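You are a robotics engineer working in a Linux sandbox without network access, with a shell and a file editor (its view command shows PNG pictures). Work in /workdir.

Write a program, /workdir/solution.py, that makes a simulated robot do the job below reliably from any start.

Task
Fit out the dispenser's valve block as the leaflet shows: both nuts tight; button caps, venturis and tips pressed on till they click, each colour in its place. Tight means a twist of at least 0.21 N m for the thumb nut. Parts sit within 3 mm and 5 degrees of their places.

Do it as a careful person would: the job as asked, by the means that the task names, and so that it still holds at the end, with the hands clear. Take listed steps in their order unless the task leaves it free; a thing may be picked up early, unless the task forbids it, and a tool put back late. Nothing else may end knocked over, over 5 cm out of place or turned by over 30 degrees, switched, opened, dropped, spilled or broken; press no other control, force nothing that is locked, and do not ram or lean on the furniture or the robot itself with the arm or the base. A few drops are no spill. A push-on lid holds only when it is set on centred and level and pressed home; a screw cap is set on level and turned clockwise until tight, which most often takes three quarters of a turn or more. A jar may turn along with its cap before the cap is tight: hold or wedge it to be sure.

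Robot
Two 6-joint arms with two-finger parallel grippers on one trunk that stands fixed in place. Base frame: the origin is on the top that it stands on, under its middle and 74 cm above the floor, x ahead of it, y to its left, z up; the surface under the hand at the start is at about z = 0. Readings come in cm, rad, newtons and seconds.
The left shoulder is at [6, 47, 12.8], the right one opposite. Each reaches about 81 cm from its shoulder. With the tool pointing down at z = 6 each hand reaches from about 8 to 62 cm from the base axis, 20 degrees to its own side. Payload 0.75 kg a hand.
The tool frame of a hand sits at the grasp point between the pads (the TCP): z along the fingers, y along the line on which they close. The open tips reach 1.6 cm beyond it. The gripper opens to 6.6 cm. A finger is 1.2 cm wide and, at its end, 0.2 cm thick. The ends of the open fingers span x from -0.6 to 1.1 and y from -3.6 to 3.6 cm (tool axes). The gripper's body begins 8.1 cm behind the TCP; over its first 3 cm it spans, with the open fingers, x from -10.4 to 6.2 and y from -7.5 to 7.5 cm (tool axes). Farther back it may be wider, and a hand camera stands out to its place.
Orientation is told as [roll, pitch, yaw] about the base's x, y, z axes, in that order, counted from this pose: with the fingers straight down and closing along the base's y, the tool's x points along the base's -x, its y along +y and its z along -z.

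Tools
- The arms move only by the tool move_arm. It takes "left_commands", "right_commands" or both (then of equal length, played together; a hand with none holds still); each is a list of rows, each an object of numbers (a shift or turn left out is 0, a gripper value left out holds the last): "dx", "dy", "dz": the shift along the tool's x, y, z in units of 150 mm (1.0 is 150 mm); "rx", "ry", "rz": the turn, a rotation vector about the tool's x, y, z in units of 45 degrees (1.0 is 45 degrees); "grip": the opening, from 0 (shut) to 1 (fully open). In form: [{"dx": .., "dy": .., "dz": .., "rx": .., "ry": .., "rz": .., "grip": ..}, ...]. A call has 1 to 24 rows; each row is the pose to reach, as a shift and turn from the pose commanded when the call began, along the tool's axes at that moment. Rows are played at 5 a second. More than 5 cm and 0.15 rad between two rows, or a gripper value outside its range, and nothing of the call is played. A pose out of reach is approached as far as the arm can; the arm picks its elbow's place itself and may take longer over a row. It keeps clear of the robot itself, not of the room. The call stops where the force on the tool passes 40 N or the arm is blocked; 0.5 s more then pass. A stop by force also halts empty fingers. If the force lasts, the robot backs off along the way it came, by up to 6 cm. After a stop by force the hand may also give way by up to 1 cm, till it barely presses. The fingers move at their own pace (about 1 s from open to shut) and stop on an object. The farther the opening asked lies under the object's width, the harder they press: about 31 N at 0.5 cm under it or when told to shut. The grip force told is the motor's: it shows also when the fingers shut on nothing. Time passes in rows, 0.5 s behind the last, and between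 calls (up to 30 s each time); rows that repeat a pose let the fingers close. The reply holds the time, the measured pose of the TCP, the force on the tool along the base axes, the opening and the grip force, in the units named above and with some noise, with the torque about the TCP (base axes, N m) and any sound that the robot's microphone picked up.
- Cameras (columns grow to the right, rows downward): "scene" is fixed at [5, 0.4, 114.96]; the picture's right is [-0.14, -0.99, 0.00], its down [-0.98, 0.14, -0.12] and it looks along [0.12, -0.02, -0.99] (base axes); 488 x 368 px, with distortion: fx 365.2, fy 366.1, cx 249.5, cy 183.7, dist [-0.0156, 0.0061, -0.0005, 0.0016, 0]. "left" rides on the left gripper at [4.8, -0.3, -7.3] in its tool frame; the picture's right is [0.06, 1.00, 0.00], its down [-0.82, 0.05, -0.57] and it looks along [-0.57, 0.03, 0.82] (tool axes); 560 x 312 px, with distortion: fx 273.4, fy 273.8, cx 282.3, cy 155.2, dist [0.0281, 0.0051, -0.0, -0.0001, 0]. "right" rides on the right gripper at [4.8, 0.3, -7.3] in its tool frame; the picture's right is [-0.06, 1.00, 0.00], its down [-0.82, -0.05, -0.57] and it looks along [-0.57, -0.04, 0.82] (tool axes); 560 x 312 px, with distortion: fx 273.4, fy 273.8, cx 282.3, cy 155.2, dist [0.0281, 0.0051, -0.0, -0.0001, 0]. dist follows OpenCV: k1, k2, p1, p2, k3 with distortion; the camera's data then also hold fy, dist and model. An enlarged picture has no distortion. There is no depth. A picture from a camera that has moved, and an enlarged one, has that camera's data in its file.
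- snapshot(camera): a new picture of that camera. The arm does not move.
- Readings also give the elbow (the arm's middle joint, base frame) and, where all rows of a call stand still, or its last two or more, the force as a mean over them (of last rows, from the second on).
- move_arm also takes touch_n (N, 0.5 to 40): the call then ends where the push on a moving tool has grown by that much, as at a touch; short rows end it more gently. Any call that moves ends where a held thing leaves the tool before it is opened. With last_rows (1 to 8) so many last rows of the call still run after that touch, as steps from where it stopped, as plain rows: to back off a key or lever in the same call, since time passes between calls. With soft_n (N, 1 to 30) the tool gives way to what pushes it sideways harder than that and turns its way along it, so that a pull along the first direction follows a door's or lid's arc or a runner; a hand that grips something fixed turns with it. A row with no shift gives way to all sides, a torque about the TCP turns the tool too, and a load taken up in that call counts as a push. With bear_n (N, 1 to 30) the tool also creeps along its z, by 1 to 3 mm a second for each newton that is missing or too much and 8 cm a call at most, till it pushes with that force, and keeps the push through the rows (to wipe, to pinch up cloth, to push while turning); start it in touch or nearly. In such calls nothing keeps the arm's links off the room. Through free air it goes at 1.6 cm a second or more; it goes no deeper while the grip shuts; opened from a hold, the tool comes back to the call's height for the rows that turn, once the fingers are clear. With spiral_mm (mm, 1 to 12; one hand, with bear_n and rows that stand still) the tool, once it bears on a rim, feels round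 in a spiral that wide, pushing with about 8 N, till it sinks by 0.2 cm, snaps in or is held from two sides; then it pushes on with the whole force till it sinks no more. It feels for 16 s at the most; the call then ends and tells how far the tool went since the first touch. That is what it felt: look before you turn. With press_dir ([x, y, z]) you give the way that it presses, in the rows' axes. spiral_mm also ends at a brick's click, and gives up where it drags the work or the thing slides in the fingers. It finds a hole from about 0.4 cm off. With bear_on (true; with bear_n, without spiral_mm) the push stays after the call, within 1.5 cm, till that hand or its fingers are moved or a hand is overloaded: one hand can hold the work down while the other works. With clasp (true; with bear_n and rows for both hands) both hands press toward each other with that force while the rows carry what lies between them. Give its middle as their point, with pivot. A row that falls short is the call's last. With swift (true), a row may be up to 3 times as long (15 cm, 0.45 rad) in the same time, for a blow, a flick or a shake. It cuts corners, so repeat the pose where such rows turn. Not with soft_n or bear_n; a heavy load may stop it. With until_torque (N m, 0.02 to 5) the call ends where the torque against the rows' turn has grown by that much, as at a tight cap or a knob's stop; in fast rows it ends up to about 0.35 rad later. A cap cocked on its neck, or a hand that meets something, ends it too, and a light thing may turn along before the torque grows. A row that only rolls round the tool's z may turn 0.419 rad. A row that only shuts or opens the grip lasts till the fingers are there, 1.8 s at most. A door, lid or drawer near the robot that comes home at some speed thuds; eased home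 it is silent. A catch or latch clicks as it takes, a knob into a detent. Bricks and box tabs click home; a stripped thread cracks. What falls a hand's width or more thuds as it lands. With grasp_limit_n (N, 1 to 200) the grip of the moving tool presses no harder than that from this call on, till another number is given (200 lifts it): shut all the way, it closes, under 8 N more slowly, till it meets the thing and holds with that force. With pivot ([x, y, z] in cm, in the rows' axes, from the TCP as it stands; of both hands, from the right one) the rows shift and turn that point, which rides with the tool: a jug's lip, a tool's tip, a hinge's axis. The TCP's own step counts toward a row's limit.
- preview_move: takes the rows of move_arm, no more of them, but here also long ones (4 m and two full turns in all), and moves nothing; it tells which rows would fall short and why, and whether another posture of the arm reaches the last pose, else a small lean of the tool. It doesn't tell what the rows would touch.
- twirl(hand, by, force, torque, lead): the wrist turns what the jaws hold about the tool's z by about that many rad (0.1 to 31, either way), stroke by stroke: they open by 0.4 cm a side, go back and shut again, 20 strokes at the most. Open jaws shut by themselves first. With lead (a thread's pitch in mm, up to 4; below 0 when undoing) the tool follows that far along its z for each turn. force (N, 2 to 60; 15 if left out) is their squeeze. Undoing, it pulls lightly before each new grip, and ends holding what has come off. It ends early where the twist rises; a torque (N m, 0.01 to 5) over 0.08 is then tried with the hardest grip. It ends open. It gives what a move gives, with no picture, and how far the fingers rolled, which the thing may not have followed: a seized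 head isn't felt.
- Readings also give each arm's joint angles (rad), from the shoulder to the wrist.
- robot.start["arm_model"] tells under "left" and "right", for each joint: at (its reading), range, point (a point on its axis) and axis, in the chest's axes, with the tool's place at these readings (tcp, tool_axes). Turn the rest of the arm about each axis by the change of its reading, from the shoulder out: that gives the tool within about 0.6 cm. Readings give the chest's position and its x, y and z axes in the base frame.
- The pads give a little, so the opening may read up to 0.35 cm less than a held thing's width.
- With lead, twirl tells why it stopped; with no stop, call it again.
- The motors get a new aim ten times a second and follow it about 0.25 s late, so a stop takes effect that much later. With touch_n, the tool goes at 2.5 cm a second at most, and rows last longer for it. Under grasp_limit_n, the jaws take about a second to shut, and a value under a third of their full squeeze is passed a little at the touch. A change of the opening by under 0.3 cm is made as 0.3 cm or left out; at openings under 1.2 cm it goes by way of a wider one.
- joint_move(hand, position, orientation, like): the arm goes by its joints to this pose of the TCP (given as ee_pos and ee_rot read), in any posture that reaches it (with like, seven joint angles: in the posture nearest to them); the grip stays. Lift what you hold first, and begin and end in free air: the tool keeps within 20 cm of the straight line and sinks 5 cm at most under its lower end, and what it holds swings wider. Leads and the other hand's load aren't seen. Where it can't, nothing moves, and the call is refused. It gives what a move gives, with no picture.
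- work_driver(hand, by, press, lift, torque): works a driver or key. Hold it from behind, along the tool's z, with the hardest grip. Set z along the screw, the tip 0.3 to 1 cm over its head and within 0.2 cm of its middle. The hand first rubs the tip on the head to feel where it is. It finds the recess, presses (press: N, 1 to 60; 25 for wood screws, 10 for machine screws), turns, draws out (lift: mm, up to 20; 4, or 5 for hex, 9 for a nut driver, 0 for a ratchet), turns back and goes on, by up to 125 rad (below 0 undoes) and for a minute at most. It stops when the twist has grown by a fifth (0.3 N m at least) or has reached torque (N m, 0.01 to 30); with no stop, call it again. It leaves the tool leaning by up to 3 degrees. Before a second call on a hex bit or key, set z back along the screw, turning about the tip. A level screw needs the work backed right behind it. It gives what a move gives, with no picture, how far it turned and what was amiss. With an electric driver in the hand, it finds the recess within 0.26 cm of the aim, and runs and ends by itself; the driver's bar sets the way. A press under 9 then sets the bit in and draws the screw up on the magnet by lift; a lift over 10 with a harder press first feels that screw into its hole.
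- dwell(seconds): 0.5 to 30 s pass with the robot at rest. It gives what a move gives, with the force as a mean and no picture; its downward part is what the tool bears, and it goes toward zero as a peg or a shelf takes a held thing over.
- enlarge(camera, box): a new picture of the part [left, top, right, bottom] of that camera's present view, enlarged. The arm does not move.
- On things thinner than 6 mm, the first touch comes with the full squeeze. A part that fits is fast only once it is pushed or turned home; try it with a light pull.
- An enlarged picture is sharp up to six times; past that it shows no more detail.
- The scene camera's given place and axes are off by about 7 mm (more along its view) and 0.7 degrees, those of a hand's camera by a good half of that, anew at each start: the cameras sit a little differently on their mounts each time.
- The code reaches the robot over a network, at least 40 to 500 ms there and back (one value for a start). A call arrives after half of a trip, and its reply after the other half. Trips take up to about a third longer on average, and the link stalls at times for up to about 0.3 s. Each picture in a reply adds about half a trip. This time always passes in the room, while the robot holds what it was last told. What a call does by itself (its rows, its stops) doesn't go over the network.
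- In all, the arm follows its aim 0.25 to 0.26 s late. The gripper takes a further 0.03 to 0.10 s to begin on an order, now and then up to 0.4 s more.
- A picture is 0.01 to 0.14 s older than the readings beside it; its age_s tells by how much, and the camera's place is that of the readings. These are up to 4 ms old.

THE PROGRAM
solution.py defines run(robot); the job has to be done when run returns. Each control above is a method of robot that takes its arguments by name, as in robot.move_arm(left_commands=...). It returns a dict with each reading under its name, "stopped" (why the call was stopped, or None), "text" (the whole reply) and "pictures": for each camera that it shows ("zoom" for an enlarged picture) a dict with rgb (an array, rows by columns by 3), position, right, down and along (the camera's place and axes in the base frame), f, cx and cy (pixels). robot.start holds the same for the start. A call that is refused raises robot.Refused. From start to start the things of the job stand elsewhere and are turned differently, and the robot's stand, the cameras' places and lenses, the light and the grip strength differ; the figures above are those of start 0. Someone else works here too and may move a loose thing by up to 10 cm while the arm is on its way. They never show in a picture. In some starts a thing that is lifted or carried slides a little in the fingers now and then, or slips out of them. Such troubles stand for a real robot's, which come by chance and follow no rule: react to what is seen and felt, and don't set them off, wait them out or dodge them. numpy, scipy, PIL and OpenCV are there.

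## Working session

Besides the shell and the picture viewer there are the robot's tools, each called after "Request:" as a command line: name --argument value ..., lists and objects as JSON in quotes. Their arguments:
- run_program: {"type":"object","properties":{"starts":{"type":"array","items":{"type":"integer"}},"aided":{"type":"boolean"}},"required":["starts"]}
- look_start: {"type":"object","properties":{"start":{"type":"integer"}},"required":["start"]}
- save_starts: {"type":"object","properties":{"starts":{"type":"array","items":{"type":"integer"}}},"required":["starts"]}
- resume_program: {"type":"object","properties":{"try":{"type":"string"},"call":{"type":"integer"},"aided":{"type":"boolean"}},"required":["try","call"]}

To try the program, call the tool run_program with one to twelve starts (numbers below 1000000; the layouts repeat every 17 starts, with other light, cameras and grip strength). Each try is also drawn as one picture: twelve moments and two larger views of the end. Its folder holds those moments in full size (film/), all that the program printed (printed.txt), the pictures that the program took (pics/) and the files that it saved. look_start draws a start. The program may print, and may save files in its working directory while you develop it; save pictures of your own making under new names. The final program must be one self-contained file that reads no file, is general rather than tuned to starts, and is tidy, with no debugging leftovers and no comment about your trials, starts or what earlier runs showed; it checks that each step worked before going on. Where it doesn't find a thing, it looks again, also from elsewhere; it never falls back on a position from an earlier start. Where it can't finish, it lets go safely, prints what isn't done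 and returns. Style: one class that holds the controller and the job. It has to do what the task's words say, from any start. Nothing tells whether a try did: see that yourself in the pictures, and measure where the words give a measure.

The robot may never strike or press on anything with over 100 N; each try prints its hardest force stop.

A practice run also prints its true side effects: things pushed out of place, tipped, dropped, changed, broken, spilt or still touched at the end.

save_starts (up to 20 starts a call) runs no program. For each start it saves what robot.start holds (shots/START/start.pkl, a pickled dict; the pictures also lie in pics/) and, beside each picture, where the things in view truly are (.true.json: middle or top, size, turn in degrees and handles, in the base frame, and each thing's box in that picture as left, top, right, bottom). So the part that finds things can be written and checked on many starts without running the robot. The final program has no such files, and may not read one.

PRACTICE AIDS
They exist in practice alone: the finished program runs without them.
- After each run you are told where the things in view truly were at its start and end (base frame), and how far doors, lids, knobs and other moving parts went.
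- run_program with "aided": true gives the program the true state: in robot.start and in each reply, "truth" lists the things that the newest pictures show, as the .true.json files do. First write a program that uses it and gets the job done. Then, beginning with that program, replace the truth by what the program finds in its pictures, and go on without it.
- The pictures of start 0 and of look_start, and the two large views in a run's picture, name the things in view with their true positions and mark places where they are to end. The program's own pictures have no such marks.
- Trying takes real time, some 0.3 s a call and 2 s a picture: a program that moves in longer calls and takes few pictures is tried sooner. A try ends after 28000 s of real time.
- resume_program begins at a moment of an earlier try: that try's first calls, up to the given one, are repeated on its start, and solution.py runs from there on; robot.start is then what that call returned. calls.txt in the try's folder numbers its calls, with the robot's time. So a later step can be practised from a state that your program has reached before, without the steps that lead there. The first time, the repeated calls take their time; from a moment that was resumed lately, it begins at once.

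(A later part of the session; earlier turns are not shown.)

```bash
cd /workdir && cat solution.py && ls dev dev/parts runs | head -80 && wc -l dev/parts/*.py dev/*.py
```

```text
import sys
sys.path.insert(0,'/workdir/dev')
from dbg import *
def run(robot): full(robot)
dev:
__pycache__
base.py
build.py
dbg.py
ed.py
parts
sol.py
tools.py
vis0.py

dev/parts:
00_head.py
10_geom.py
20_motion.py
30_see.py
40_find.py
45_close.py
50_plan.py
60_hands.py
70_job.py
90_tail.py

runs:
002_start1
003_start4
004_start4
005_start4
006_start4
007_start4
007_start5
008_start4
009_start7
010_start7
011_start0
011_start8
012_start0
012_start8
013_start0
013_start2
014_start0
014_start11
014_start15
014_start2
014_start3
014_start6
014_start7
014_start8
015_start15
016_start15
017_start0
018_start0
019_start0
020_start0
021_start0
022_start0
023_start0
    86 dev/parts/00_head.py
   349 dev/parts/10_geom.py
   271 dev/parts/20_motion.py
   268 dev/parts/30_see.py
   204 dev/parts/40_find.py
   136 dev/parts/45_close.py
   106 dev/parts/50_plan.py
   165 dev/parts/60_hands.py
   100 dev/parts/70_job.py
     3 dev/parts/90_tail.py
    51 dev/base.py
     2 dev/build.py
    90 dev/dbg.py
     8 dev/ed.py
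  1688 dev/sol.py
    82 dev/tools.py
   129 dev/vis0.py
  3738 total
```

```bash
cd /workdir && cat dev/parts/00_head.py dev/parts/10_geom.py dev/parts/20_motion.py
```

```text
"""Fits out the dispenser's valve block: strainers, plate, nuts, caps, venturis, tips.

Lengths are in cm, angles in rad, poses are 4 x 4 matrices in the base frame.  A round
part's frame has its origin in the middle of the end that goes down and z along its axis.
"""
import contextlib
import itertools
from types import SimpleNamespace

import cv2
import numpy as np
from scipy.optimize import least_squares
from scipy.spatial.transform import Rotation

# The arms.
SIDE = {'left': 1.0, 'right': -1.0}
OTHER = {'left': 'right', 'right': 'left'}
SHOULDER = {hand: np.array([6.0, 47.0 * side, 12.8]) for hand, side in SIDE.items()}
UPPER_ARM, ELBOW_SET, FOREARM, HAND = np.hypot(6, 30), np.arctan2(6, 30), 30.0, 19.97
JOINT_LOW = np.array([-1.08, -0.9, 0.42, -2.9, 0.4, -2.95])
JOINT_HIGH = np.array([1.29, 1.17, 2.75, 2.9, 2.12, 2.95])
FINGERS_DOWN = np.diag([-1.0, 1.0, -1.0])
OPEN = 6.6
PAD_X = 0.33
SAG = np.array([0, 2.6, 2.06, 12, 7.5, 0]) * 1e-3
GIVE = np.array([4, 3.0, 3.0, 12, 7.5, 15]) * 1e-3
FRICTION = np.array([2.5, 0, 5, 2, 2.5, 3.5]) * 1e-3
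LOAD_FRICTION = np.array([0, 1.9, 0, 0, 0, 0]) * 1e-3
PICTURE = (560, 312)

# The valve block: origin on its top under the middle of the stems, x to the rear.
COLUMNS = (9.9, 3.3, -3.3, -9.9)
BLOCK_HEIGHT = 4.0
BLOCK_BODY = ((-8.57, -16.42, -BLOCK_HEIGHT), (4.89, 16.42, 0.0))
SOCKETS = {'tip': (-6.93, 0.78, 0.42, 1.11), 'venturi': (-3.63, 1.225, 0.83, 1.6),
           'strainer': (2.685, 1.28, 0.93, 1.58)}
STEM = [(0.835, 0), (0.835, 1.63), (0.56, 1.63), (0.56, 3.92), (0.4, 3.92), (0.4, 4.55), (0.28, 4.75)]
STUDS = ((1.3, 14.62), (1.3, -14.62))
STUD = [(0.9, 0), (0.9, 2.88), (0.32, 2.88), (0.32, 5.08)]
BLOCK_LUGS = (((-3.2, -19, -BLOCK_HEIGHT), (-0.5, 19, -2.4)), ((1.1, 0, -3.0), (3.1, 18.6, -0.8)))
# The plate (origin in the middle of its underside), the rests under it, and the boards.
PLATE_BODY = ((-2.7, -16.2, 0), (2.7, 16.2, 0.8))
PLATE_HOLES = [(-1.3, y, 0.7) for y in COLUMNS] + [(0, y, 0.405) for _, y in STUDS]
REST_HEIGHT = 1.4
RESTS = [((-4.1, y - 0.7, -REST_HEIGHT), (4.1, y + 0.7, 0)) for y in (-6.45, 6.45)]
BOARD_BODY = ((-7.5, -10, 0), (7.5, 10, 1.8))
# The leaflet (origin in the middle of its lower edge), and the leaning box that holds its easel.
LEAFLET_WIDTH, LEAFLET_LEAN = 21, 0.53
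EASEL = ((-0.2, -21.4, 0), (16.5, 21.4, 34))
# How far the bench runs behind the block and to its sides.
BENCH = (42, 61.5)

# The round parts: outline (radius, z), further circles (radius, z), and the colours they show.
PROFILES = {
    'strainer': [(0.76, 0), (0.9, 0.18), (0.9, 1.5), (1.15, 1.5), (1.15, 2.7)],
    'nut': [(1.38, 0), (1.38, 1.5)],
    'cap': [(1.3, 0), (1.3, 1.52), (1.15, 1.75)],
    'venturi': [(0.64, 0), (0.79, 0.18), (0.79, 1.5), (1.14, 1.5), (1.14, 3.5), (0.58, 4.38), (0.58, 4.8),
                (0.71, 4.8), (0.53, 5.6)],
    'tip': [(0.28, 0), (0.4, 0.14), (0.4, 1.0), (0.75, 1.0), (0.75, 2.6), (0.44, 3.0)]}
CIRCLES = {'strainer': [(0.635, 2.7)], 'cap': [(0.41, 0)],
           'venturi': [(0.8, z) for z in (0.44, 0.62, 0.89, 1.07)], 'tip': []}
# Where a part is held: the z on its axis, and the tool's z at which that point lies.
HOLDS = {'strainer': (2.15, 1.15), 'nut': (0.75, 1.05), 'cap': (0.88, 1.0), 'venturi': (2.5, 0.95),
         'tip': (1.8, 1.25), 'plate': (0.25, 0.9)}
# How far above its seat a part first meets it.
ENTRY = {'strainer': 1.5, 'plate': 2.2, 'nut': 1.4, 'cap': 0.85, 'venturi': 1.5, 'tip': 1.0}
# How much wider than a part the fingers open (freely, in a tight place), and the cost of putting it down.
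SLACKS, DETOUR = (1.3, 0.7), 1.5
# Circles of another colour, and how likely each kind is to stand, to lie and to stand on its head.
MARKS = {'nut': [(0.5, 0), (0.5, 1.5)], 'venturi': [(0.82, 0.55), (0.82, 0.95)]}
STANCES = {'strainer': (1, 0.85, 0.85), 'nut': (1, 0.85, 0), 'cap': (1, 0.94, 0.98),
           'venturi': (0.85, 1, 0), 'tip': (0, 1, 0.8)}
# The leaflet's steps in their order, and what goes where, from left to right.
COLOURS = {'strainer': ['pale'] * 4, 'plate': ['slate'], 'nut': ['black'] * 2,
           'cap': ['blue', 'green', 'red', 'yellow'], 'venturi': ['black'] * 4,
           'tip': ['orange', 'purple', 'teal', 'pink']}
SNAPPING = ('cap', 'venturi', 'tip')
# The nuts: how far above its seat the thread takes, its pitch (mm), and the twist to reach (N m).
THREAD, PITCH, TIGHT = 0.75, 1.27, 0.33
# Hue (degrees), its spread, and the range of saturation, once the block looks grey.
HUES = {'blue': (221, 16, 0.48, 1), 'green': (135, 24, 0.33, 1), 'red': (5, 11, 0.55, 1),
        'yellow': (46, 11, 0.68, 1), 'orange': (24, 10, 0.7, 1), 'purple': (276, 28, 0.33, 1),
        'teal': (178, 15, 0.42, 1), 'pink': (336, 20, 0.2, 0.65)}


def pose(place=(0, 0, 0), turn=(0, 0, 0)):
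    """Poses from places and rotation vectors (either may be a stack)."""
    place, turn = np.broadcast_arrays(np.asarray(place, float), np.asarray(turn, float))
    out = np.zeros(place.shape[:-1] + (4, 4))
    turns = Rotation.from_rotvec(np.array(turn).reshape(-1, 3)).as_matrix()
    out[..., :3, :3] = turns.reshape(place.shape + (3,))
    out[..., :3, 3] = place
    out[..., 3, 3] = 1
    return out


def spin(axis, angle):
    """Poses that turn about the x (0), y (1) or z (2) axis."""
    angle = np.asarray(angle, float)
    out = np.zeros(angle.shape + (4, 4)) + np.eye(4)
    i, j = (axis + 1) % 3, (axis + 2) % 3
    out[..., i, i] = out[..., j, j] = np.cos(angle)
    out[..., j, i] = np.sin(angle)
    out[..., i, j] = -np.sin(angle)
    return out


def inverse(frame):
    return np.linalg.inv(frame)


def twist(frame):
    """A pose as six numbers: its place and its rotation vector."""
    turn = Rotation.from_matrix(frame[..., :3, :3]).as_rotvec()
    return np.concatenate([frame[..., :3, 3], turn], -1)


def apply(frame, points):
    return np.asarray(points) @ np.swapaxes(frame[..., :3, :3], -1, -2) + frame[..., None, :3, 3]


def lifted(frame, height):
    return pose((0, 0, height)) @ frame


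def norm(vectors):
    return np.linalg.norm(vectors, axis=-1)


def links(hand, joints):
    """The frames of the six joints and of the tool."""
    q, mirror = np.moveaxis(np.asarray(joints), -1, 0), -SIDE[hand]
    steps = (pose(SHOULDER[hand]) @ spin(2, mirror * q[0]), spin(1, q[1] + ELBOW_SET),
             pose((0, 0, UPPER_ARM)) @ spin(1, q[2] - ELBOW_SET),
             pose((0, 0, FOREARM)) @ spin(2, mirror * q[3]), spin(1, q[4]),
             spin(2, mirror * q[5]), pose((0, 0, HAND)))
    return list(itertools.accumulate(steps, np.matmul))


def forward(hand, joints):
    return links(hand, joints)[-1]


def backward(hand, tool):
    """Joint angles for tool poses, elbow up and wrist bent down; a far pose stretches the arm."""
    mirror = -SIDE[hand]
    wrist = tool[..., :3, 3] - HAND * tool[..., :3, 2] - SHOULDER[hand]
    waist = np.arctan2(wrist[..., 1], wrist[..., 0])
    cosine = (norm(wrist) ** 2 - UPPER_ARM ** 2 - FOREARM ** 2) / (2 * UPPER_ARM * FOREARM)
    bend = np.arccos(np.clip(cosine, -1, 1))
    lean = (np.arctan2(norm(wrist[..., :2]), wrist[..., 2])
            - np.arctan2(FOREARM * np.sin(bend), UPPER_ARM + FOREARM * np.cos(bend)))
    rest = spin(1, -lean - bend) @ spin(2, -waist) @ tool
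    return np.stack([mirror * waist, lean - ELBOW_SET, bend + ELBOW_SET,
                     mirror * np.arctan2(rest[..., 1, 2], rest[..., 0, 2]),
                     np.arccos(np.clip(rest[..., 2, 2], -1, 1)),
                     mirror * np.arctan2(rest[..., 2, 1], -rest[..., 2, 0])], -1)


def torques(hand, joints, point, force, reach=6):
    """Joint torques (N m) of a force (N) at a point that the first `reach` joints carry."""
    frames, out = links(hand, joints), np.zeros(np.shape(joints))
    for k in range(reach):
        axis = frames[k][..., :3, 1] if k in (1, 2, 4) else -SIDE[hand] * frames[k][..., :3, 2]
        out[..., k] = (axis * np.cross(point - frames[k][..., :3, 3], force)).sum(-1) / 100
    return out


def weight(hand, joints):
    """Joint torques of the arm's own weight."""
    frames = links(hand, joints)
    masses = ((1, (0, 0, 15), 7.8), (2, (0, 0, 15), 6.9), (5, (-1, 0, 9), 8.8))
    return sum(torques(hand, joints, (frames[k] @ pose(at))[..., :3, 3], (0, 0, -load), k + 1)
               for k, at, load in masses)


def solid(frame, half, rounding=0.0):
    """An obstacle: a box about a frame, its upright edges rounded (fully: a cylinder)."""
    return SimpleNamespace(frame=frame, half=np.array(half, float), rounding=rounding,
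                           extent=np.abs(frame[:3, :3]) @ half)


def crate(frame, corners):
    low, high = np.array(corners, float)
    return solid(frame @ pose((low + high) / 2), (high - low) / 2)


def drums(frame, profile):
    """Cylinders that enclose a turned profile."""
    walls = []
    for (r0, z0), (r1, z1) in zip(profile, profile[1:]):
        if walls and z1 > z0 and abs(walls[-1][0] - max(r0, r1)) < 0.17:
            walls[-1] = max(walls[-1][0], r0, r1), walls[-1][1], z1
        elif z1 > z0:
            walls.append((max(r0, r1), z0, z1))
    return [solid(frame @ pose((0, 0, (z0 + z1) / 2)), (r, r, (z1 - z0) / 2), r) for r, z0, z1 in walls]


def gaps(points, solids, most=3.0):
    """The distance from each point to the nearest of the solids, up to `most`."""
    flat = np.ascontiguousarray(np.reshape(points, (-1, 3)).T)
    out, low, high = np.full(flat.shape[1], most), flat.min(1, initial=np.inf), flat.max(1, initial=-np.inf)
    for body in solids:
        centre, extent = body.frame[:3, 3], body.extent + most
        if (centre + extent < low).any() or (centre - extent > high).any():
            continue
        near = np.flatnonzero(flat[2] < centre[2] + extent[2])
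        for k in (1, 0):
            near = near[np.abs(flat[k, near] - centre[k]) < extent[k]]
        x, y, top = np.abs(body.frame[:3, :3].T @ (flat[:, near] - centre[:, None])) - body.half[:, None]
        x, y = x + body.rounding, y + body.rounding
        side = np.hypot(np.maximum(x, 0), np.maximum(y, 0)) + np.minimum(np.maximum(x, y), 0) - body.rounding
        gap = np.hypot(np.maximum(side, 0), np.maximum(top, 0)) + np.minimum(np.maximum(side, top), 0)
        out[near] = np.minimum(out[near], gap)
    return out.reshape(np.shape(points)[:-1])


def finger(width, side, depths):
    """Points round a finger's cross sections at these tool z."""
    stations, points = (-4.8, -4.0, 1.63), []
    for z in depths:
        back, front, inner, outer = (np.interp(z, stations, row) for row in (
            (-2.6, -1.7, -0.14), (2.6, 2.0, 0.83), (0.4, 0.38, 0.0), (2.6, 2.35, 0.15)))
        across = np.linspace(back, front, 3 + int((front - back) / 1.6))
        points += [(x, side * (width / 2 + y), z) for x in across for y in (inner, outer)]
        points += [(x, side * (width / 2 + (inner + outer) / 2), z) for x in (back, front) if outer > 1]
    return np.array(points)


def hand_points(width):
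    """Points on the hand in the tool frame, and the extra room that each of them needs."""
    depths = np.linspace(1.63, -4.8, 10)
    body = [(x, y, -6.2) for x in (-2.2, 0, 2.2) for y in np.linspace(-7.5, 7.5, 11)]
    rim = ((3.8, -6.4), (5.3, -6.7), (6.2, -7.7), (6.2, -10), (-4, -8.1), (-5.2, -8.1), (-6.4, -8.1),
           (-7.7, -8.3), (-9, -9.6), (-10.4, -11), (-9, -14), (4, -14), (-4, -19), (4, -19), (0, -24))
    body += [(x, y, z) for x, z in rim for y in (-2.3, 0, 2.3)]
    points = np.vstack([finger(width, 1, depths), finger(width, -1, depths), body])
    return points, np.interp(points[:, 2], (-7, -2, 1.63), (0.5, 0.1, 0))


def shape(lathes=(), boxes=(), rings=(), lines=(), cores=()):
    """Something to be seen: turned profiles (x, y, [(radius, z), ...]), boxes (low, high), further
    circles (x, y, radius, z), further lines (start, end), and walls that hide but don't show."""
    rings, walls, lines = list(rings), [], list(lines)
    for x, y, profile in lathes:
        run = np.diff([(0, profile[0][1]), *profile, (0, profile[-1][1])], axis=0)
        bends = np.abs(np.diff(np.arctan2(run[:, 1], run[:, 0])))
        rings += [(x, y, *step) for step, bend in zip(profile, bends) if bend > 0.83]
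        walls += [(x, y, *a, *b) for a, b in zip(profile, profile[1:]) if b[1] > a[1]]
    for low, high in boxes:
        corners = list(itertools.product(*zip(low, high)))
        lines += [(a, b) for a, b in itertools.combinations(corners, 2)
                  if np.count_nonzero(np.subtract(a, b)) == 1]
    return SimpleNamespace(rings=np.reshape(rings, (-1, 4)), sides=walls, walls=np.reshape([*walls, *cores], (-1, 6)),
                           lines=np.array(lines, float), boxes=np.array(boxes, float))


def circle(radius, z, count=16):
    angle = np.arange(count) * 2 * np.pi / count
    return np.c_[radius * np.cos(angle), radius * np.sin(angle), np.full(count, z)]


def nut_shape():
    """The thumb nut: a knob with eight lobes round a brass bush."""
    radii = 1.295 - 0.115 * np.cos(np.arange(48) * np.pi / 3)
    rims = [circle(radii, z, 48) for z in (0.2, 1.5)]
    return shape(rings=[(0, 0, 0.58, 1.5), (0, 0, 0.425, 1.5)], cores=[(0, 0, 1.18, 0.2, 1.18, 1.5)],
                 lines=[line for rim in rims for line in zip(rim, np.roll(rim, 1, 0))])


def outline(form, eye, step):
    """Points and directions of the edges and outlines of a shape, as seen from the eye."""
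    lines = list(form.lines)
    for x, y, r0, z0, r1, z1 in form.sides:
        view = eye - (x, y, z0)
        cosine = (r0 + (r1 - r0) / (z1 - z0) * view[2]) / max(norm(view[:2]), 1e-6)
        for sign in (1, -1) if abs(cosine) < 0.97 else ():
            angle = np.arctan2(view[1], view[0]) + sign * np.arccos(cosine)
            lines.append(np.array([(x + r * np.cos(angle), y + r * np.sin(angle), z)
                                   for r, z in ((r0, z0), (r1, z1))]))
    points, ways = [], []
    for a, b in lines:
        count = int(np.clip(norm(b - a) / step, 1, 50))
        points.append(a + (np.arange(count)[:, None] + 0.5) / count * (b - a))
        ways.append(np.tile((b - a) / norm(b - a), (count, 1)))
    for x, y, r, z in form.rings:
        angle = np.linspace(0, 2 * np.pi, max(int(2 * np.pi * r / step), 8), endpoint=False)
        points.append(np.stack([x + r * np.cos(angle), y + r * np.sin(angle), z + 0 * angle], 1))
        ways.append(np.stack([-np.sin(angle), np.cos(angle), 0 * angle], 1))
    return np.vstack(points), np.vstack(ways)


def hidden(form, points, eye, slack=0.03):
    """Which points the shape hides from the eye (all in the shape's frame)."""
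    ray = eye - points
    ray[np.abs(ray) < 1e-9] = 1e-9
    x, y, r0, z0, r1, z1 = form.walls.T[:, :, None]
    ends = (z0 + slack / 3 - points[:, 2]) / ray[:, 2], (z1 - slack / 3 - points[:, 2]) / ray[:, 2]
    near, far = np.maximum(np.minimum(*ends), 0), np.minimum(np.maximum(*ends), 1)
    slope = (r1 - r0) / (z1 - z0)
    radius, growth = r0 - slack + slope * (points[:, 2] - z0), slope * ray[:, 2]
    dx, dy = points[:, 0] - x, points[:, 1] - y
< truncated lines 304-423 >
... parts as obstacles."""
    return [body for part in parts for body in (
        [crate(part.frame, PLATE_BODY)] if part.kind == 'plate' else drums(part.frame, PROFILES[part.kind]))]


def skin(kind):
    """Points on a part, in its own frame."""
    if kind == 'plate':
        (x0, y0, z0), (x1, y1, _) = PLATE_BODY
        return np.array([(x, y, z0) for x in np.linspace(x0, x1, 4) for y in np.linspace(y0, y1, 25)])
    return np.vstack([circle(r, z, 8) for r, z in PROFILES[kind]])


class Fitter:
    """The controller and the job."""

    def __init__(self, robot):
        self.robot = robot
        self.reply = robot.start
        self.offset = {hand: np.zeros(6) for hand in SIDE}
        self.given = {hand: self.given_mount(hand) for hand in SIDE}
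        self.mount = dict(self.given)
        self.lens = {hand: {'f': picture['f'], 'centre': (picture['cx'], picture['cy'])}
                     for hand, picture in robot.start['pictures'].items()}
        self.bias = {hand: np.zeros(6) for hand in SIDE}
        self.held = {hand: None for hand in SIDE}
        self.failed = {hand: [] for hand in SIDE}
        self.aim, self.adrift = {}, set()
        for hand in SIDE:
            self.lose_aim(hand)
        self.sightings, self.greys = [], {hand: [] for hand in SIDE}
        self.block = self.rests = self.leaflet = None
        self.boards, self.parts, self.done, self.snaps = [], [], set(), 0

    # ---------------------------------------------------------------- readings

    def call(self, name, **arguments):
        reply = getattr(self.robot, name)(**arguments)
        self.reply = {**self.reply, **reply}
        self.snaps += 'snap' in reply.get('text', '')
        return self.reply

    def read_pose(self, hand):
        frame = pose(self.reply[hand + '_ee_pos'])
        turn = Rotation.from_euler('xyz', self.reply[hand + '_ee_rot'])
        frame[:3, :3] = turn.as_matrix() @ FINGERS_DOWN
        return frame

    def given_mount(self, hand):
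        picture = self.reply['pictures'][hand]
        axes = np.transpose([picture[axis] for axis in ('right', 'down', 'along')])
        camera = pose(picture['position'], Rotation.from_matrix(axes).as_rotvec())
        return inverse(self.read_pose(hand)) @ camera

    def joints(self, hand):
        """The true joint angles."""
        return backward(hand, self.read_pose(hand)) + self.offset[hand]

    def tool(self, hand):
        """The true pose of the tool."""
        return forward(hand, self.joints(hand))

    def width(self, hand):
        return self.reply[hand + '_width']

    # ---------------------------------------------------------------- room to move

    def those(self, state, kind=None):
        return [part for part in self.parts if part.state == state and kind in (None, part.kind)]

    def scenery(self):
        """What stands on the bench, other than the boards and the loose parts."""
        out = list(ROBOT)
        if self.block is not None:
            out += [crate(self.block, corners) for corners in (BLOCK_BODY, *BLOCK_LUGS)]
            for x, y, profile in BLOCK_POSTS:
                out += drums(self.block @ pose((x, y, 0)), profile)
        if self.leaflet is not None:
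            out += [crate(self.leaflet @ spin(1, LEAFLET_LEAN), EASEL)]
        if self.rests is not None:
            out += [crate(self.rests, corners) for corners in RESTS]
        return out + bodies(self.those('seated'))

    def obstacles(self, without=None):
        """Everything that a hand may not touch; until the bench is known, a wide berth."""
        out = self.scenery() + [crate(frame, BOARD_BODY) for frame in self.boards]
        out += bodies(part for part in self.those('loose') if part is not without)
        if self.block is not None:
            wall = BENCH[0] if self.leaflet is not None else 26
            out += [crate(self.block, ((wall, -90, -5), (wall + 30, 90, 90)))]
        if not self.parts:
            out += [crate(pose(), ((-10, -70, 0), (70, 70, 6)))]
        return out

    @staticmethod
    def room(tools, width, solids, load=np.zeros((0, 3)), most=3.0):
        """For each tool pose, the least gap between the hand with its load and anything else."""
        points, extra = hand_points(width)
        points, extra = apply(tools, np.vstack([points, load])), np.r_[extra, np.zeros(len(load))]
        return np.minimum((np.minimum(gaps(points, solids, most + 0.5), points[..., 2]) - extra).min(-1), most)

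    @staticmethod
    def own_room(hand, tools, width):
        """About how far the hand is from where the arm would refuse it for its own base."""
        points = apply(tools, [(0, width / 2, -1.7), (0, -width / 2, -1.7), (0, 0, -11.2), (-5.6, 0, -17.4)])
        away = np.hypot(norm(points[..., :2] - SHOULDER[hand][:2]), np.maximum(points[..., 2] - 3.5, 0))
        return (away - (13.8, 13.8, 18.2, 19.5)).min(-1)

    def strain(self, hand, tools, width=OPEN):
        """How awkward each tool pose is for the arm: infinite where it can't be taken."""
        joints, near = backward(hand, tools), self.own_room(hand, tools, width)
        spare = np.minimum(joints - JOINT_LOW, JOINT_HIGH - joints)
        cost = 4 * (np.maximum(0.25 - spare, 0) ** 2).sum(-1) + 0.4 * np.maximum(2.5 - near, 0) ** 2
        for failed in self.failed[hand]:
            cost += 2 * np.exp(-(norm((tools - failed)[..., :3, 3]) / 3) ** 2
                               - ((tools - failed)[..., :3, :3] ** 2).sum((-1, -2)) / 0.2)
        return np.where((spare.min(-1) > 0) & (near > -0.8), cost, np.inf)

    # ---------------------------------------------------------------- moving

    def lose_aim(self, hand):
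        """The arm's commanded pose is no longer known: guess it from where the arm hangs."""
        self.aim[hand] = forward(hand, self.at_rest(hand, self.joints(hand)))
        self.adrift.add(hand)

    def regain_aim(self, hand):
        """Lift the hand clear and give the arm its aim in full, for the rows that follow."""
        start, tool = self.joints(hand), self.tool(hand)
        clear = np.clip(self.raised(hand, start, tool[2, 3] + 1.5), JOINT_LOW, JOINT_HIGH)
        self.follow(hand, self.timed(hand, [start, clear], 0.6), False)
        aim = self.aim[hand]
        turn = Rotation.from_matrix(aim[:3, :3] @ FINGERS_DOWN).as_euler('xyz')
        with contextlib.suppress(self.robot.Refused):
            self.call('joint_move', hand=hand, position=aim[:3, 3].tolist(), orientation=turn.tolist(),
                      like=np.insert(backward(hand, aim), 2, 0).tolist())
            self.adrift.discard(hand)

    def play(self, hand, commands, openings=()):
        """Send joint commands as rows, with openings of the fingers by row; False if the arm was
        stopped or fell short."""
        aims, openings = forward(hand, commands), dict(openings)
        for first in range(0, len(aims), 24):
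            batch = aims[first:first + 24]
            steps = twist(inverse(self.aim[hand]) @ batch) / ([15] * 3 + [np.pi / 4] * 3)
            rows = [dict(zip(('dx', 'dy', 'dz', 'rx', 'ry', 'rz'), step)) for step in steps.tolist()]
            for index, row in enumerate(rows, first):
                if index in openings:
                    row['grip'] = min(openings[index] / OPEN, 1.0)
            self.call('move_arm', **{hand + '_commands': rows})
            self.aim[hand] = batch[-1]
            if self.reply['stopped'] or 'short by' in self.reply['text']:
                self.lose_aim(hand)
                return False
        return True

    def grip(self, hand, opening):
        self.call('move_arm', **{hand + '_commands': [{'grip': min(opening / OPEN, 1.0)}]})

    def at_rest(self, hand, joints):
        """The commands under which the joints hang at these true angles."""
        return joints - self.offset[hand] - SAG * weight(hand, joints) + self.bias[hand]

    def follow(self, hand, path, exact=True, openings=()):
        """Run through true joint angles, one set a row, leading the joints by their sag and
        friction; at the end the lead for the friction is taken back, so that they don't creep."""
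        path = np.array(path)
        load, rest = weight(hand, path), self.at_rest(hand, path)
        way = np.diff(path, axis=0, prepend=[self.joints(hand)])
        for k in range(1, len(way)):
            way[k] = np.where(np.abs(way[k]) < 5e-4, way[k] + way[k - 1], way[k])
        lead = rest + np.clip(way / 2.5e-3, -1, 1) * (FRICTION + LOAD_FRICTION * np.abs(load))
        return self.play(hand, np.vstack([lead] + [lead[-1]] * 2 * exact + [rest[-1]]), openings)

    def timed(self, hand, corners, pace=1.0):
        """Rows along straight lines between joint angles, easing in and out."""
        fine = np.vstack([np.linspace(a, b, 25)[:-1] for a, b in zip(corners, corners[1:])]
                         + [corners[-1]])
        tools = forward(hand, fine)
        steps = twist(inverse(tools[:-1]) @ tools[1:])
        need = np.maximum(norm(steps[:, :3]) / 3.4, norm(steps[:, 3:]) / 0.115) / pace
        done = np.r_[0, np.cumsum(need + 1e-9)]
        count = int(np.ceil(done[-1] + 1))
        speed = np.minimum(np.minimum(np.arange(count), np.arange(count)[::-1]) + 0.5, 1)
        marks = np.cumsum(speed) / speed.sum() * done[-1]
        return np.stack([np.interp(marks, done, column) for column in fine.T], 1)

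    def line(self, hand, start, end):
        """Joint angles along the straight way between two tool poses."""
        step = twist(inverse(start) @ end) * np.linspace(0, 1, 5)[:, None]
        return list(backward(hand, start @ pose(step[:, :3], step[:, 3:])))

    def glide(self, hand, tool, pace=0.3, exact=True):
        """Go straight to a tool pose near by."""
        return self.follow(hand, self.timed(hand, self.line(hand, self.tool(hand), tool), pace), exact)

    def miss(self, hand, tool, points):
        """How far these points of the tool are from where a tool pose has them; height counts less."""
        return norm((apply(self.tool(hand), points) - apply(tool, points)) * (1, 1, 0.25)).max()

    def nudge(self, hand, tool, points, within):
        """Correct the arm till these points of the tool are where a tool pose has them."""
        goal = backward(hand, tool)
        for _ in range(6):
            if self.miss(hand, tool, points) < within:
                break
            self.bias[hand] += 0.25 * np.clip(goal - self.joints(hand), -0.004, 0.004)
            if not self.follow(hand, [goal]):
                break

    def raised(self, hand, joints, height):
        """The same tool pose, lifted till its lowest point is that high, as far as the arm can."""
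        tool = forward(hand, joints)
        lowest = apply(tool, np.vstack([self.carried(hand), hand_points(OPEN)[0]]))[:, 2].min()
        tool = lifted(tool, max(height - lowest, 0))
        for _ in range(30):
            out = backward(hand, tool)
            if out[2] > min(joints[2], 0.6) - 1e-6:
                break
            inward = (SHOULDER[hand] - tool[:3, 3] + HAND * tool[:3, 2]) * (1, 1, 0)
            tool = pose(0.3 * inward / norm(inward)) @ tool
        return np.clip(out, np.minimum(JOINT_LOW, joints), np.maximum(JOINT_HIGH, joints))

    def carried(self, hand):
        """Points on what the hand holds, in the tool frame."""
        part = self.held[hand]
        return np.zeros((0, 3)) if part is None else apply(part.in_hand, skin(part.kind))

    def route(self, hand, goal, opening):
        """The lowest of a few ways up, across and down that keeps clear of everything."""
        start, solids, load = self.joints(hand), self.obstacles(), self.carried(hand)
        widths, best = (self.width(hand), max(self.width(hand), opening), opening), (-np.inf, None)
        for height in (0, 5, 8, 11, 13, 16, 20, 25):
            corners = [start, self.raised(hand, start, height), self.raised(hand, goal, height), goal]
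            legs = [forward(hand, np.linspace(a, b, count)) for a, b, count in zip(corners, corners[1:], (8, 50, 8))]
            room = [np.minimum(self.room(leg, width, solids, load), self.own_room(hand, leg, width))
                    for leg, width in zip(legs, widths)]
            close = norm(corners[1] - corners[2]) < 0.15
            wanted = np.clip(min(room[0][0], room[2][-1]) - 0.1, 0.3, 2.0) if close else 2.0
            spare = min(room[1].min() - wanted, room[0].min() - min(room[0][0], 2.0) + 0.3,
                        room[2].min() - min(room[2][-1], 2.0) + 0.3)
            if spare > best[0]:
                best = spare, corners
            if spare >= 0:
                break
        return best[1]

    def travel(self, hand, tool, exact=False, opening=None):
        """Go to a tool pose through free air, setting the fingers on the way."""
        if hand in self.adrift:
            self.regain_aim(hand)
        corners = self.route(hand, backward(hand, tool), opening or self.width(hand))
        path, openings = self.timed(hand, corners), {}
        if opening and abs(opening - self.width(hand)) > 0.1:
            up, over = (norm(path - corner).argmin() for corner in corners[1:3])
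            wait = max(int(abs(opening - self.width(hand)) + 1) - (over - up), 0)
            path, openings = np.insert(path, [over] * wait, path[over], 0), {up: opening}
        arrived = self.follow(hand, path, exact, openings)
        if not arrived:
            self.failed[hand].append(tool)
        return arrived

    def vantage(self, hand, point, distance, slant=0.0, bearing=None, lengthwise=None):
        """A tool pose from which the camera sees the point between the fingertips, looking down
        at about that slant; if asked, along a bearing, or with a direction upright in the picture."""
        lean, heading, roll = (grid.ravel() for grid in np.meshgrid(
            np.radians(np.arange(0, 51, 10)), np.radians(np.arange(0, 360, 30)),
            np.radians(np.arange(0, 360, 15))))
        tools = spin(2, heading) @ spin(1, np.pi + lean) @ spin(2, roll)
        rays = (tools @ self.mount[hand])[:, :3, :3] @ (0, -0.1, 0.995)
        tools[:, :3, 3] = point - distance * rays - (tools @ self.mount[hand])[:, :3, 3]
        cost = (self.strain(hand, tools) + 6 * (np.arccos(-rays[:, 2].clip(-1, 1)) - slant) ** 2
                + 0.1 * norm(backward(hand, tools) - self.joints(hand)))
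        if bearing is not None:
            cost += 3 * norm(rays[:, :2] - np.sin(slant) * np.array([np.cos(bearing), np.sin(bearing)]))
        if lengthwise is not None:
            cost += 8 * (tools[:, :3, 1] @ lengthwise) ** 2
        order, solids = np.argsort(cost)[:np.isfinite(cost).sum()], self.obstacles()
        for first in range(0, len(order), 100):
            batch = tools[order[first:first + 100]]
            clear = self.room(batch, OPEN, solids, self.carried(hand)) > 2.2
            if clear.any():
                return SimpleNamespace(tool=batch[clear][0], cost=cost[order[first + clear.argmax()]])
        return None
```

```bash
cd /workdir && sed -n 215,345p dev/parts/10_geom.py
```

```text
    slope = (r1 - r0) / (z1 - z0)
    radius, growth = r0 - slack + slope * (points[:, 2] - z0), slope * ray[:, 2]
    dx, dy = points[:, 0] - x, points[:, 1] - y
    a = ray[:, 0] ** 2 + ray[:, 1] ** 2 - growth ** 2
    b = dx * ray[:, 0] + dy * ray[:, 1] - radius * growth
    c = dx ** 2 + dy ** 2 - radius ** 2
    nearest = np.clip(-b / np.where(np.abs(a) < 1e-9, 1e-9, a), near, far)
    depth = np.minimum.reduce([(a * t + 2 * b) * t + c for t in (near, far, nearest)])
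    out = ((near < far) & (depth < 0)).any(0)
    for low, high in form.boxes:
        ends = (low + slack - points) / ray, (high - slack - points) / ray
        out |= np.maximum(np.minimum(*ends).max(1), 0) < np.minimum(np.maximum(*ends).min(1), 1)
    return out


def project(shot, points):
    """Pixels of points of the base frame."""
    local = apply(inverse(shot.camera), points)
    return local[:, :2] / np.maximum(local[:, 2:], 0.5) * shot.f + shot.centre


def cell_of(pixels):
    """Columns and rows of the picture for these pixels."""
    return np.clip(np.round(pixels), 0, np.subtract(PICTURE, 1)).astype(int).T


def on_level(shot, pixels, height):
    """Where the rays through these pixels meet a level plane."""
    flat = (np.asarray(pixels, float) - shot.centre) / shot.f
    rays = np.concatenate([flat, np.ones_like(flat[..., :1])], -1) @ shot.camera[:3, :3].T
    eye = shot.camera[:3, 3]
    return eye + rays * (height - eye[2]) / np.minimum(rays[..., 2:], -0.05)


def hulls(shot, form, frame):
    """The outlines in the picture of each wall of a turned shape."""
    angle = np.linspace(0, 2 * np.pi, 20, endpoint=False)
    x, y, r0, z0, r1, z1 = form.walls.T[:, :, None]
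    rims = np.concatenate([np.stack([x + r * np.cos(angle), y + r * np.sin(angle), z + 0 * angle], -1)
                           for r, z in ((r0, z0), (r1, z1))], 1)
    return project(shot, apply(frame, rims.reshape(-1, 3))).reshape(len(rims), -1, 2)


def fill(mask, groups, value=1):
    """Paint the convex hull of each group of pixels."""
    for pixels in groups:
        if len(pixels) > 2:
            corners = cv2.convexHull(np.clip(pixels * 16, -1e6, 1e6).round().astype(np.int32))
            cv2.fillConvexPoly(mask, corners, value, shift=4)
    return mask


def disc(radius):
    return cv2.getStructuringElement(cv2.MORPH_ELLIPSE, (2 * max(int(radius), 1) + 1,) * 2)


def middle(kind, frame):
    return frame[..., :3, 3] + frame[..., :3, 2] * LENGTH[kind] / 2


def resting(kind, place, tilt, heading=0.0):
    """A part that stands (tilt 0), lies (a right angle) or stands on its head at a place on a surface."""
    height = RADIUS[kind] if abs(np.cos(tilt)) < 0.5 else LENGTH[kind] / 2
    return lifted(pose(place), height) @ spin(2, heading) @ spin(1, tilt) @ pose((0, 0, -LENGTH[kind] / 2))


def surface(body):
    """Points all over an obstacle."""
    angle = np.arange(12) * np.pi / 6 + np.pi / 12
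    way = np.c_[np.cos(angle), np.sin(angle)]
    rim = np.sign(way) * (body.half[:2] - body.rounding) + way * body.rounding
    rim = np.linspace(rim, np.roll(rim, 1, 0), 12).reshape(-1, 2)
    return apply(body.frame, np.vstack([np.c_[rim, np.full(len(rim), z)]
                                        for z in np.linspace(-1, 1, 9) * body.half[2]]))


PARK = {hand: pose((27, 46 * side, 22), (0, np.pi, 0)) for hand, side in SIDE.items()}
BLOCK_POSTS = ([(x, y, [(r, 0), (r, top)]) for x, r, _, top in SOCKETS.values() for y in COLUMNS]
               + [(0, y, STEM) for y in COLUMNS] + [(x, y, STUD) for x, y in STUDS])
BLOCK = shape(BLOCK_POSTS, [BLOCK_BODY],
              [(x, y, bore, top) for x, _, bore, top in SOCKETS.values() for y in COLUMNS])
PLATE = shape(boxes=[PLATE_BODY], rings=[(*hole, PLATE_BODY[1][2]) for hole in PLATE_HOLES])
BOARD = shape(boxes=[BOARD_BODY])
LEAFLET = shape(lines=[((0, -LEAFLET_WIDTH, 0), (0, LEAFLET_WIDTH, 0))]
                + [((0, y, 0), (8 * np.tan(LEAFLET_LEAN), y, 8)) for y in (-LEAFLET_WIDTH, LEAFLET_WIDTH)])
ROBOT = [solid(pose(), (5.5, 5.5, 60), 5.5)] + [
    solid(pose((*place[:2], 0)), (r, r, top), r) for place in SHOULDER.values() for r, top in ((10.6, 1.2), (7, 12))]
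FORMS = {kind: shape([(0, 0, PROFILES[kind])], rings=[(0, 0, *ring) for ring in rings])
         for kind, rings in CIRCLES.items()} | {'plate': PLATE, 'nut': nut_shape()}
FACES = FORMS | {'strainer': shape([(0, 0, PROFILES['strainer'][3:])]), 'nut': shape([(0, 0, [(1.3, 0.2), (1.3, 1.5)])])}
RADIUS = {kind: max(r for r, _ in profile) for kind, profile in PROFILES.items()} | {'plate': PLATE_BODY[1][0]}
LENGTH = {kind: profile[-1][1] for kind, profile in PROFILES.items()} | {'plate': PLATE_BODY[1][2]}


def grips(kind):
    """Tool poses in a part's frame, and the part's width between the fingers for each."""
    height, depth = HOLDS[kind]
    angles = np.radians(np.arange(-180, 180, 7.5))
    pads = pose((-PAD_X * (0.6 if kind == 'nut' else 1), 0, -depth))
    across = pose(np.outer(height + 0.15 * np.cos(angles), (0, 0, 1))) @ spin(1, np.pi + angles) @ pads
    if kind == 'plate':
        holds = np.concatenate([spin(2, turn) @ across for turn in (np.pi / 2, -np.pi / 2)])
        return holds, np.full(len(holds), 2 * RADIUS[kind])
    along = pose((0, 0, LENGTH[kind] / 2)) @ spin(0, np.array([1, -1]) * np.pi / 2) @ pads
    return np.concatenate([across, along]), np.r_[np.full(len(across), 2 * RADIUS[kind]), [LENGTH[kind]] * 2]


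def new_part(kind, colour, frame=None, merit=0.0):
    """A part as far as it is known.  Its state is loose, held, seated or gone."""
    return SimpleNamespace(kind=kind, colour=colour, frame=frame, merit=merit, state='loose', examined=False,
                           doubts=0, setbacks=0)


def centre_of(part):
    return middle(part.kind, part.frame)


def lies(frame):
    return abs(frame[2, 2]) < 0.7


def bodies(parts):
    """These parts as obstacles."""
    return [body for part in parts for body in (
        [crate(part.frame, PLATE_BODY)] if part.kind == 'plate' else drums(part.frame, PROFILES[part.kind]))]


def skin(kind):
    """Points on a part, in its own frame."""
    if kind == 'plate':
        (x0, y0, z0), (x1, y1, _) = PLATE_BODY
```

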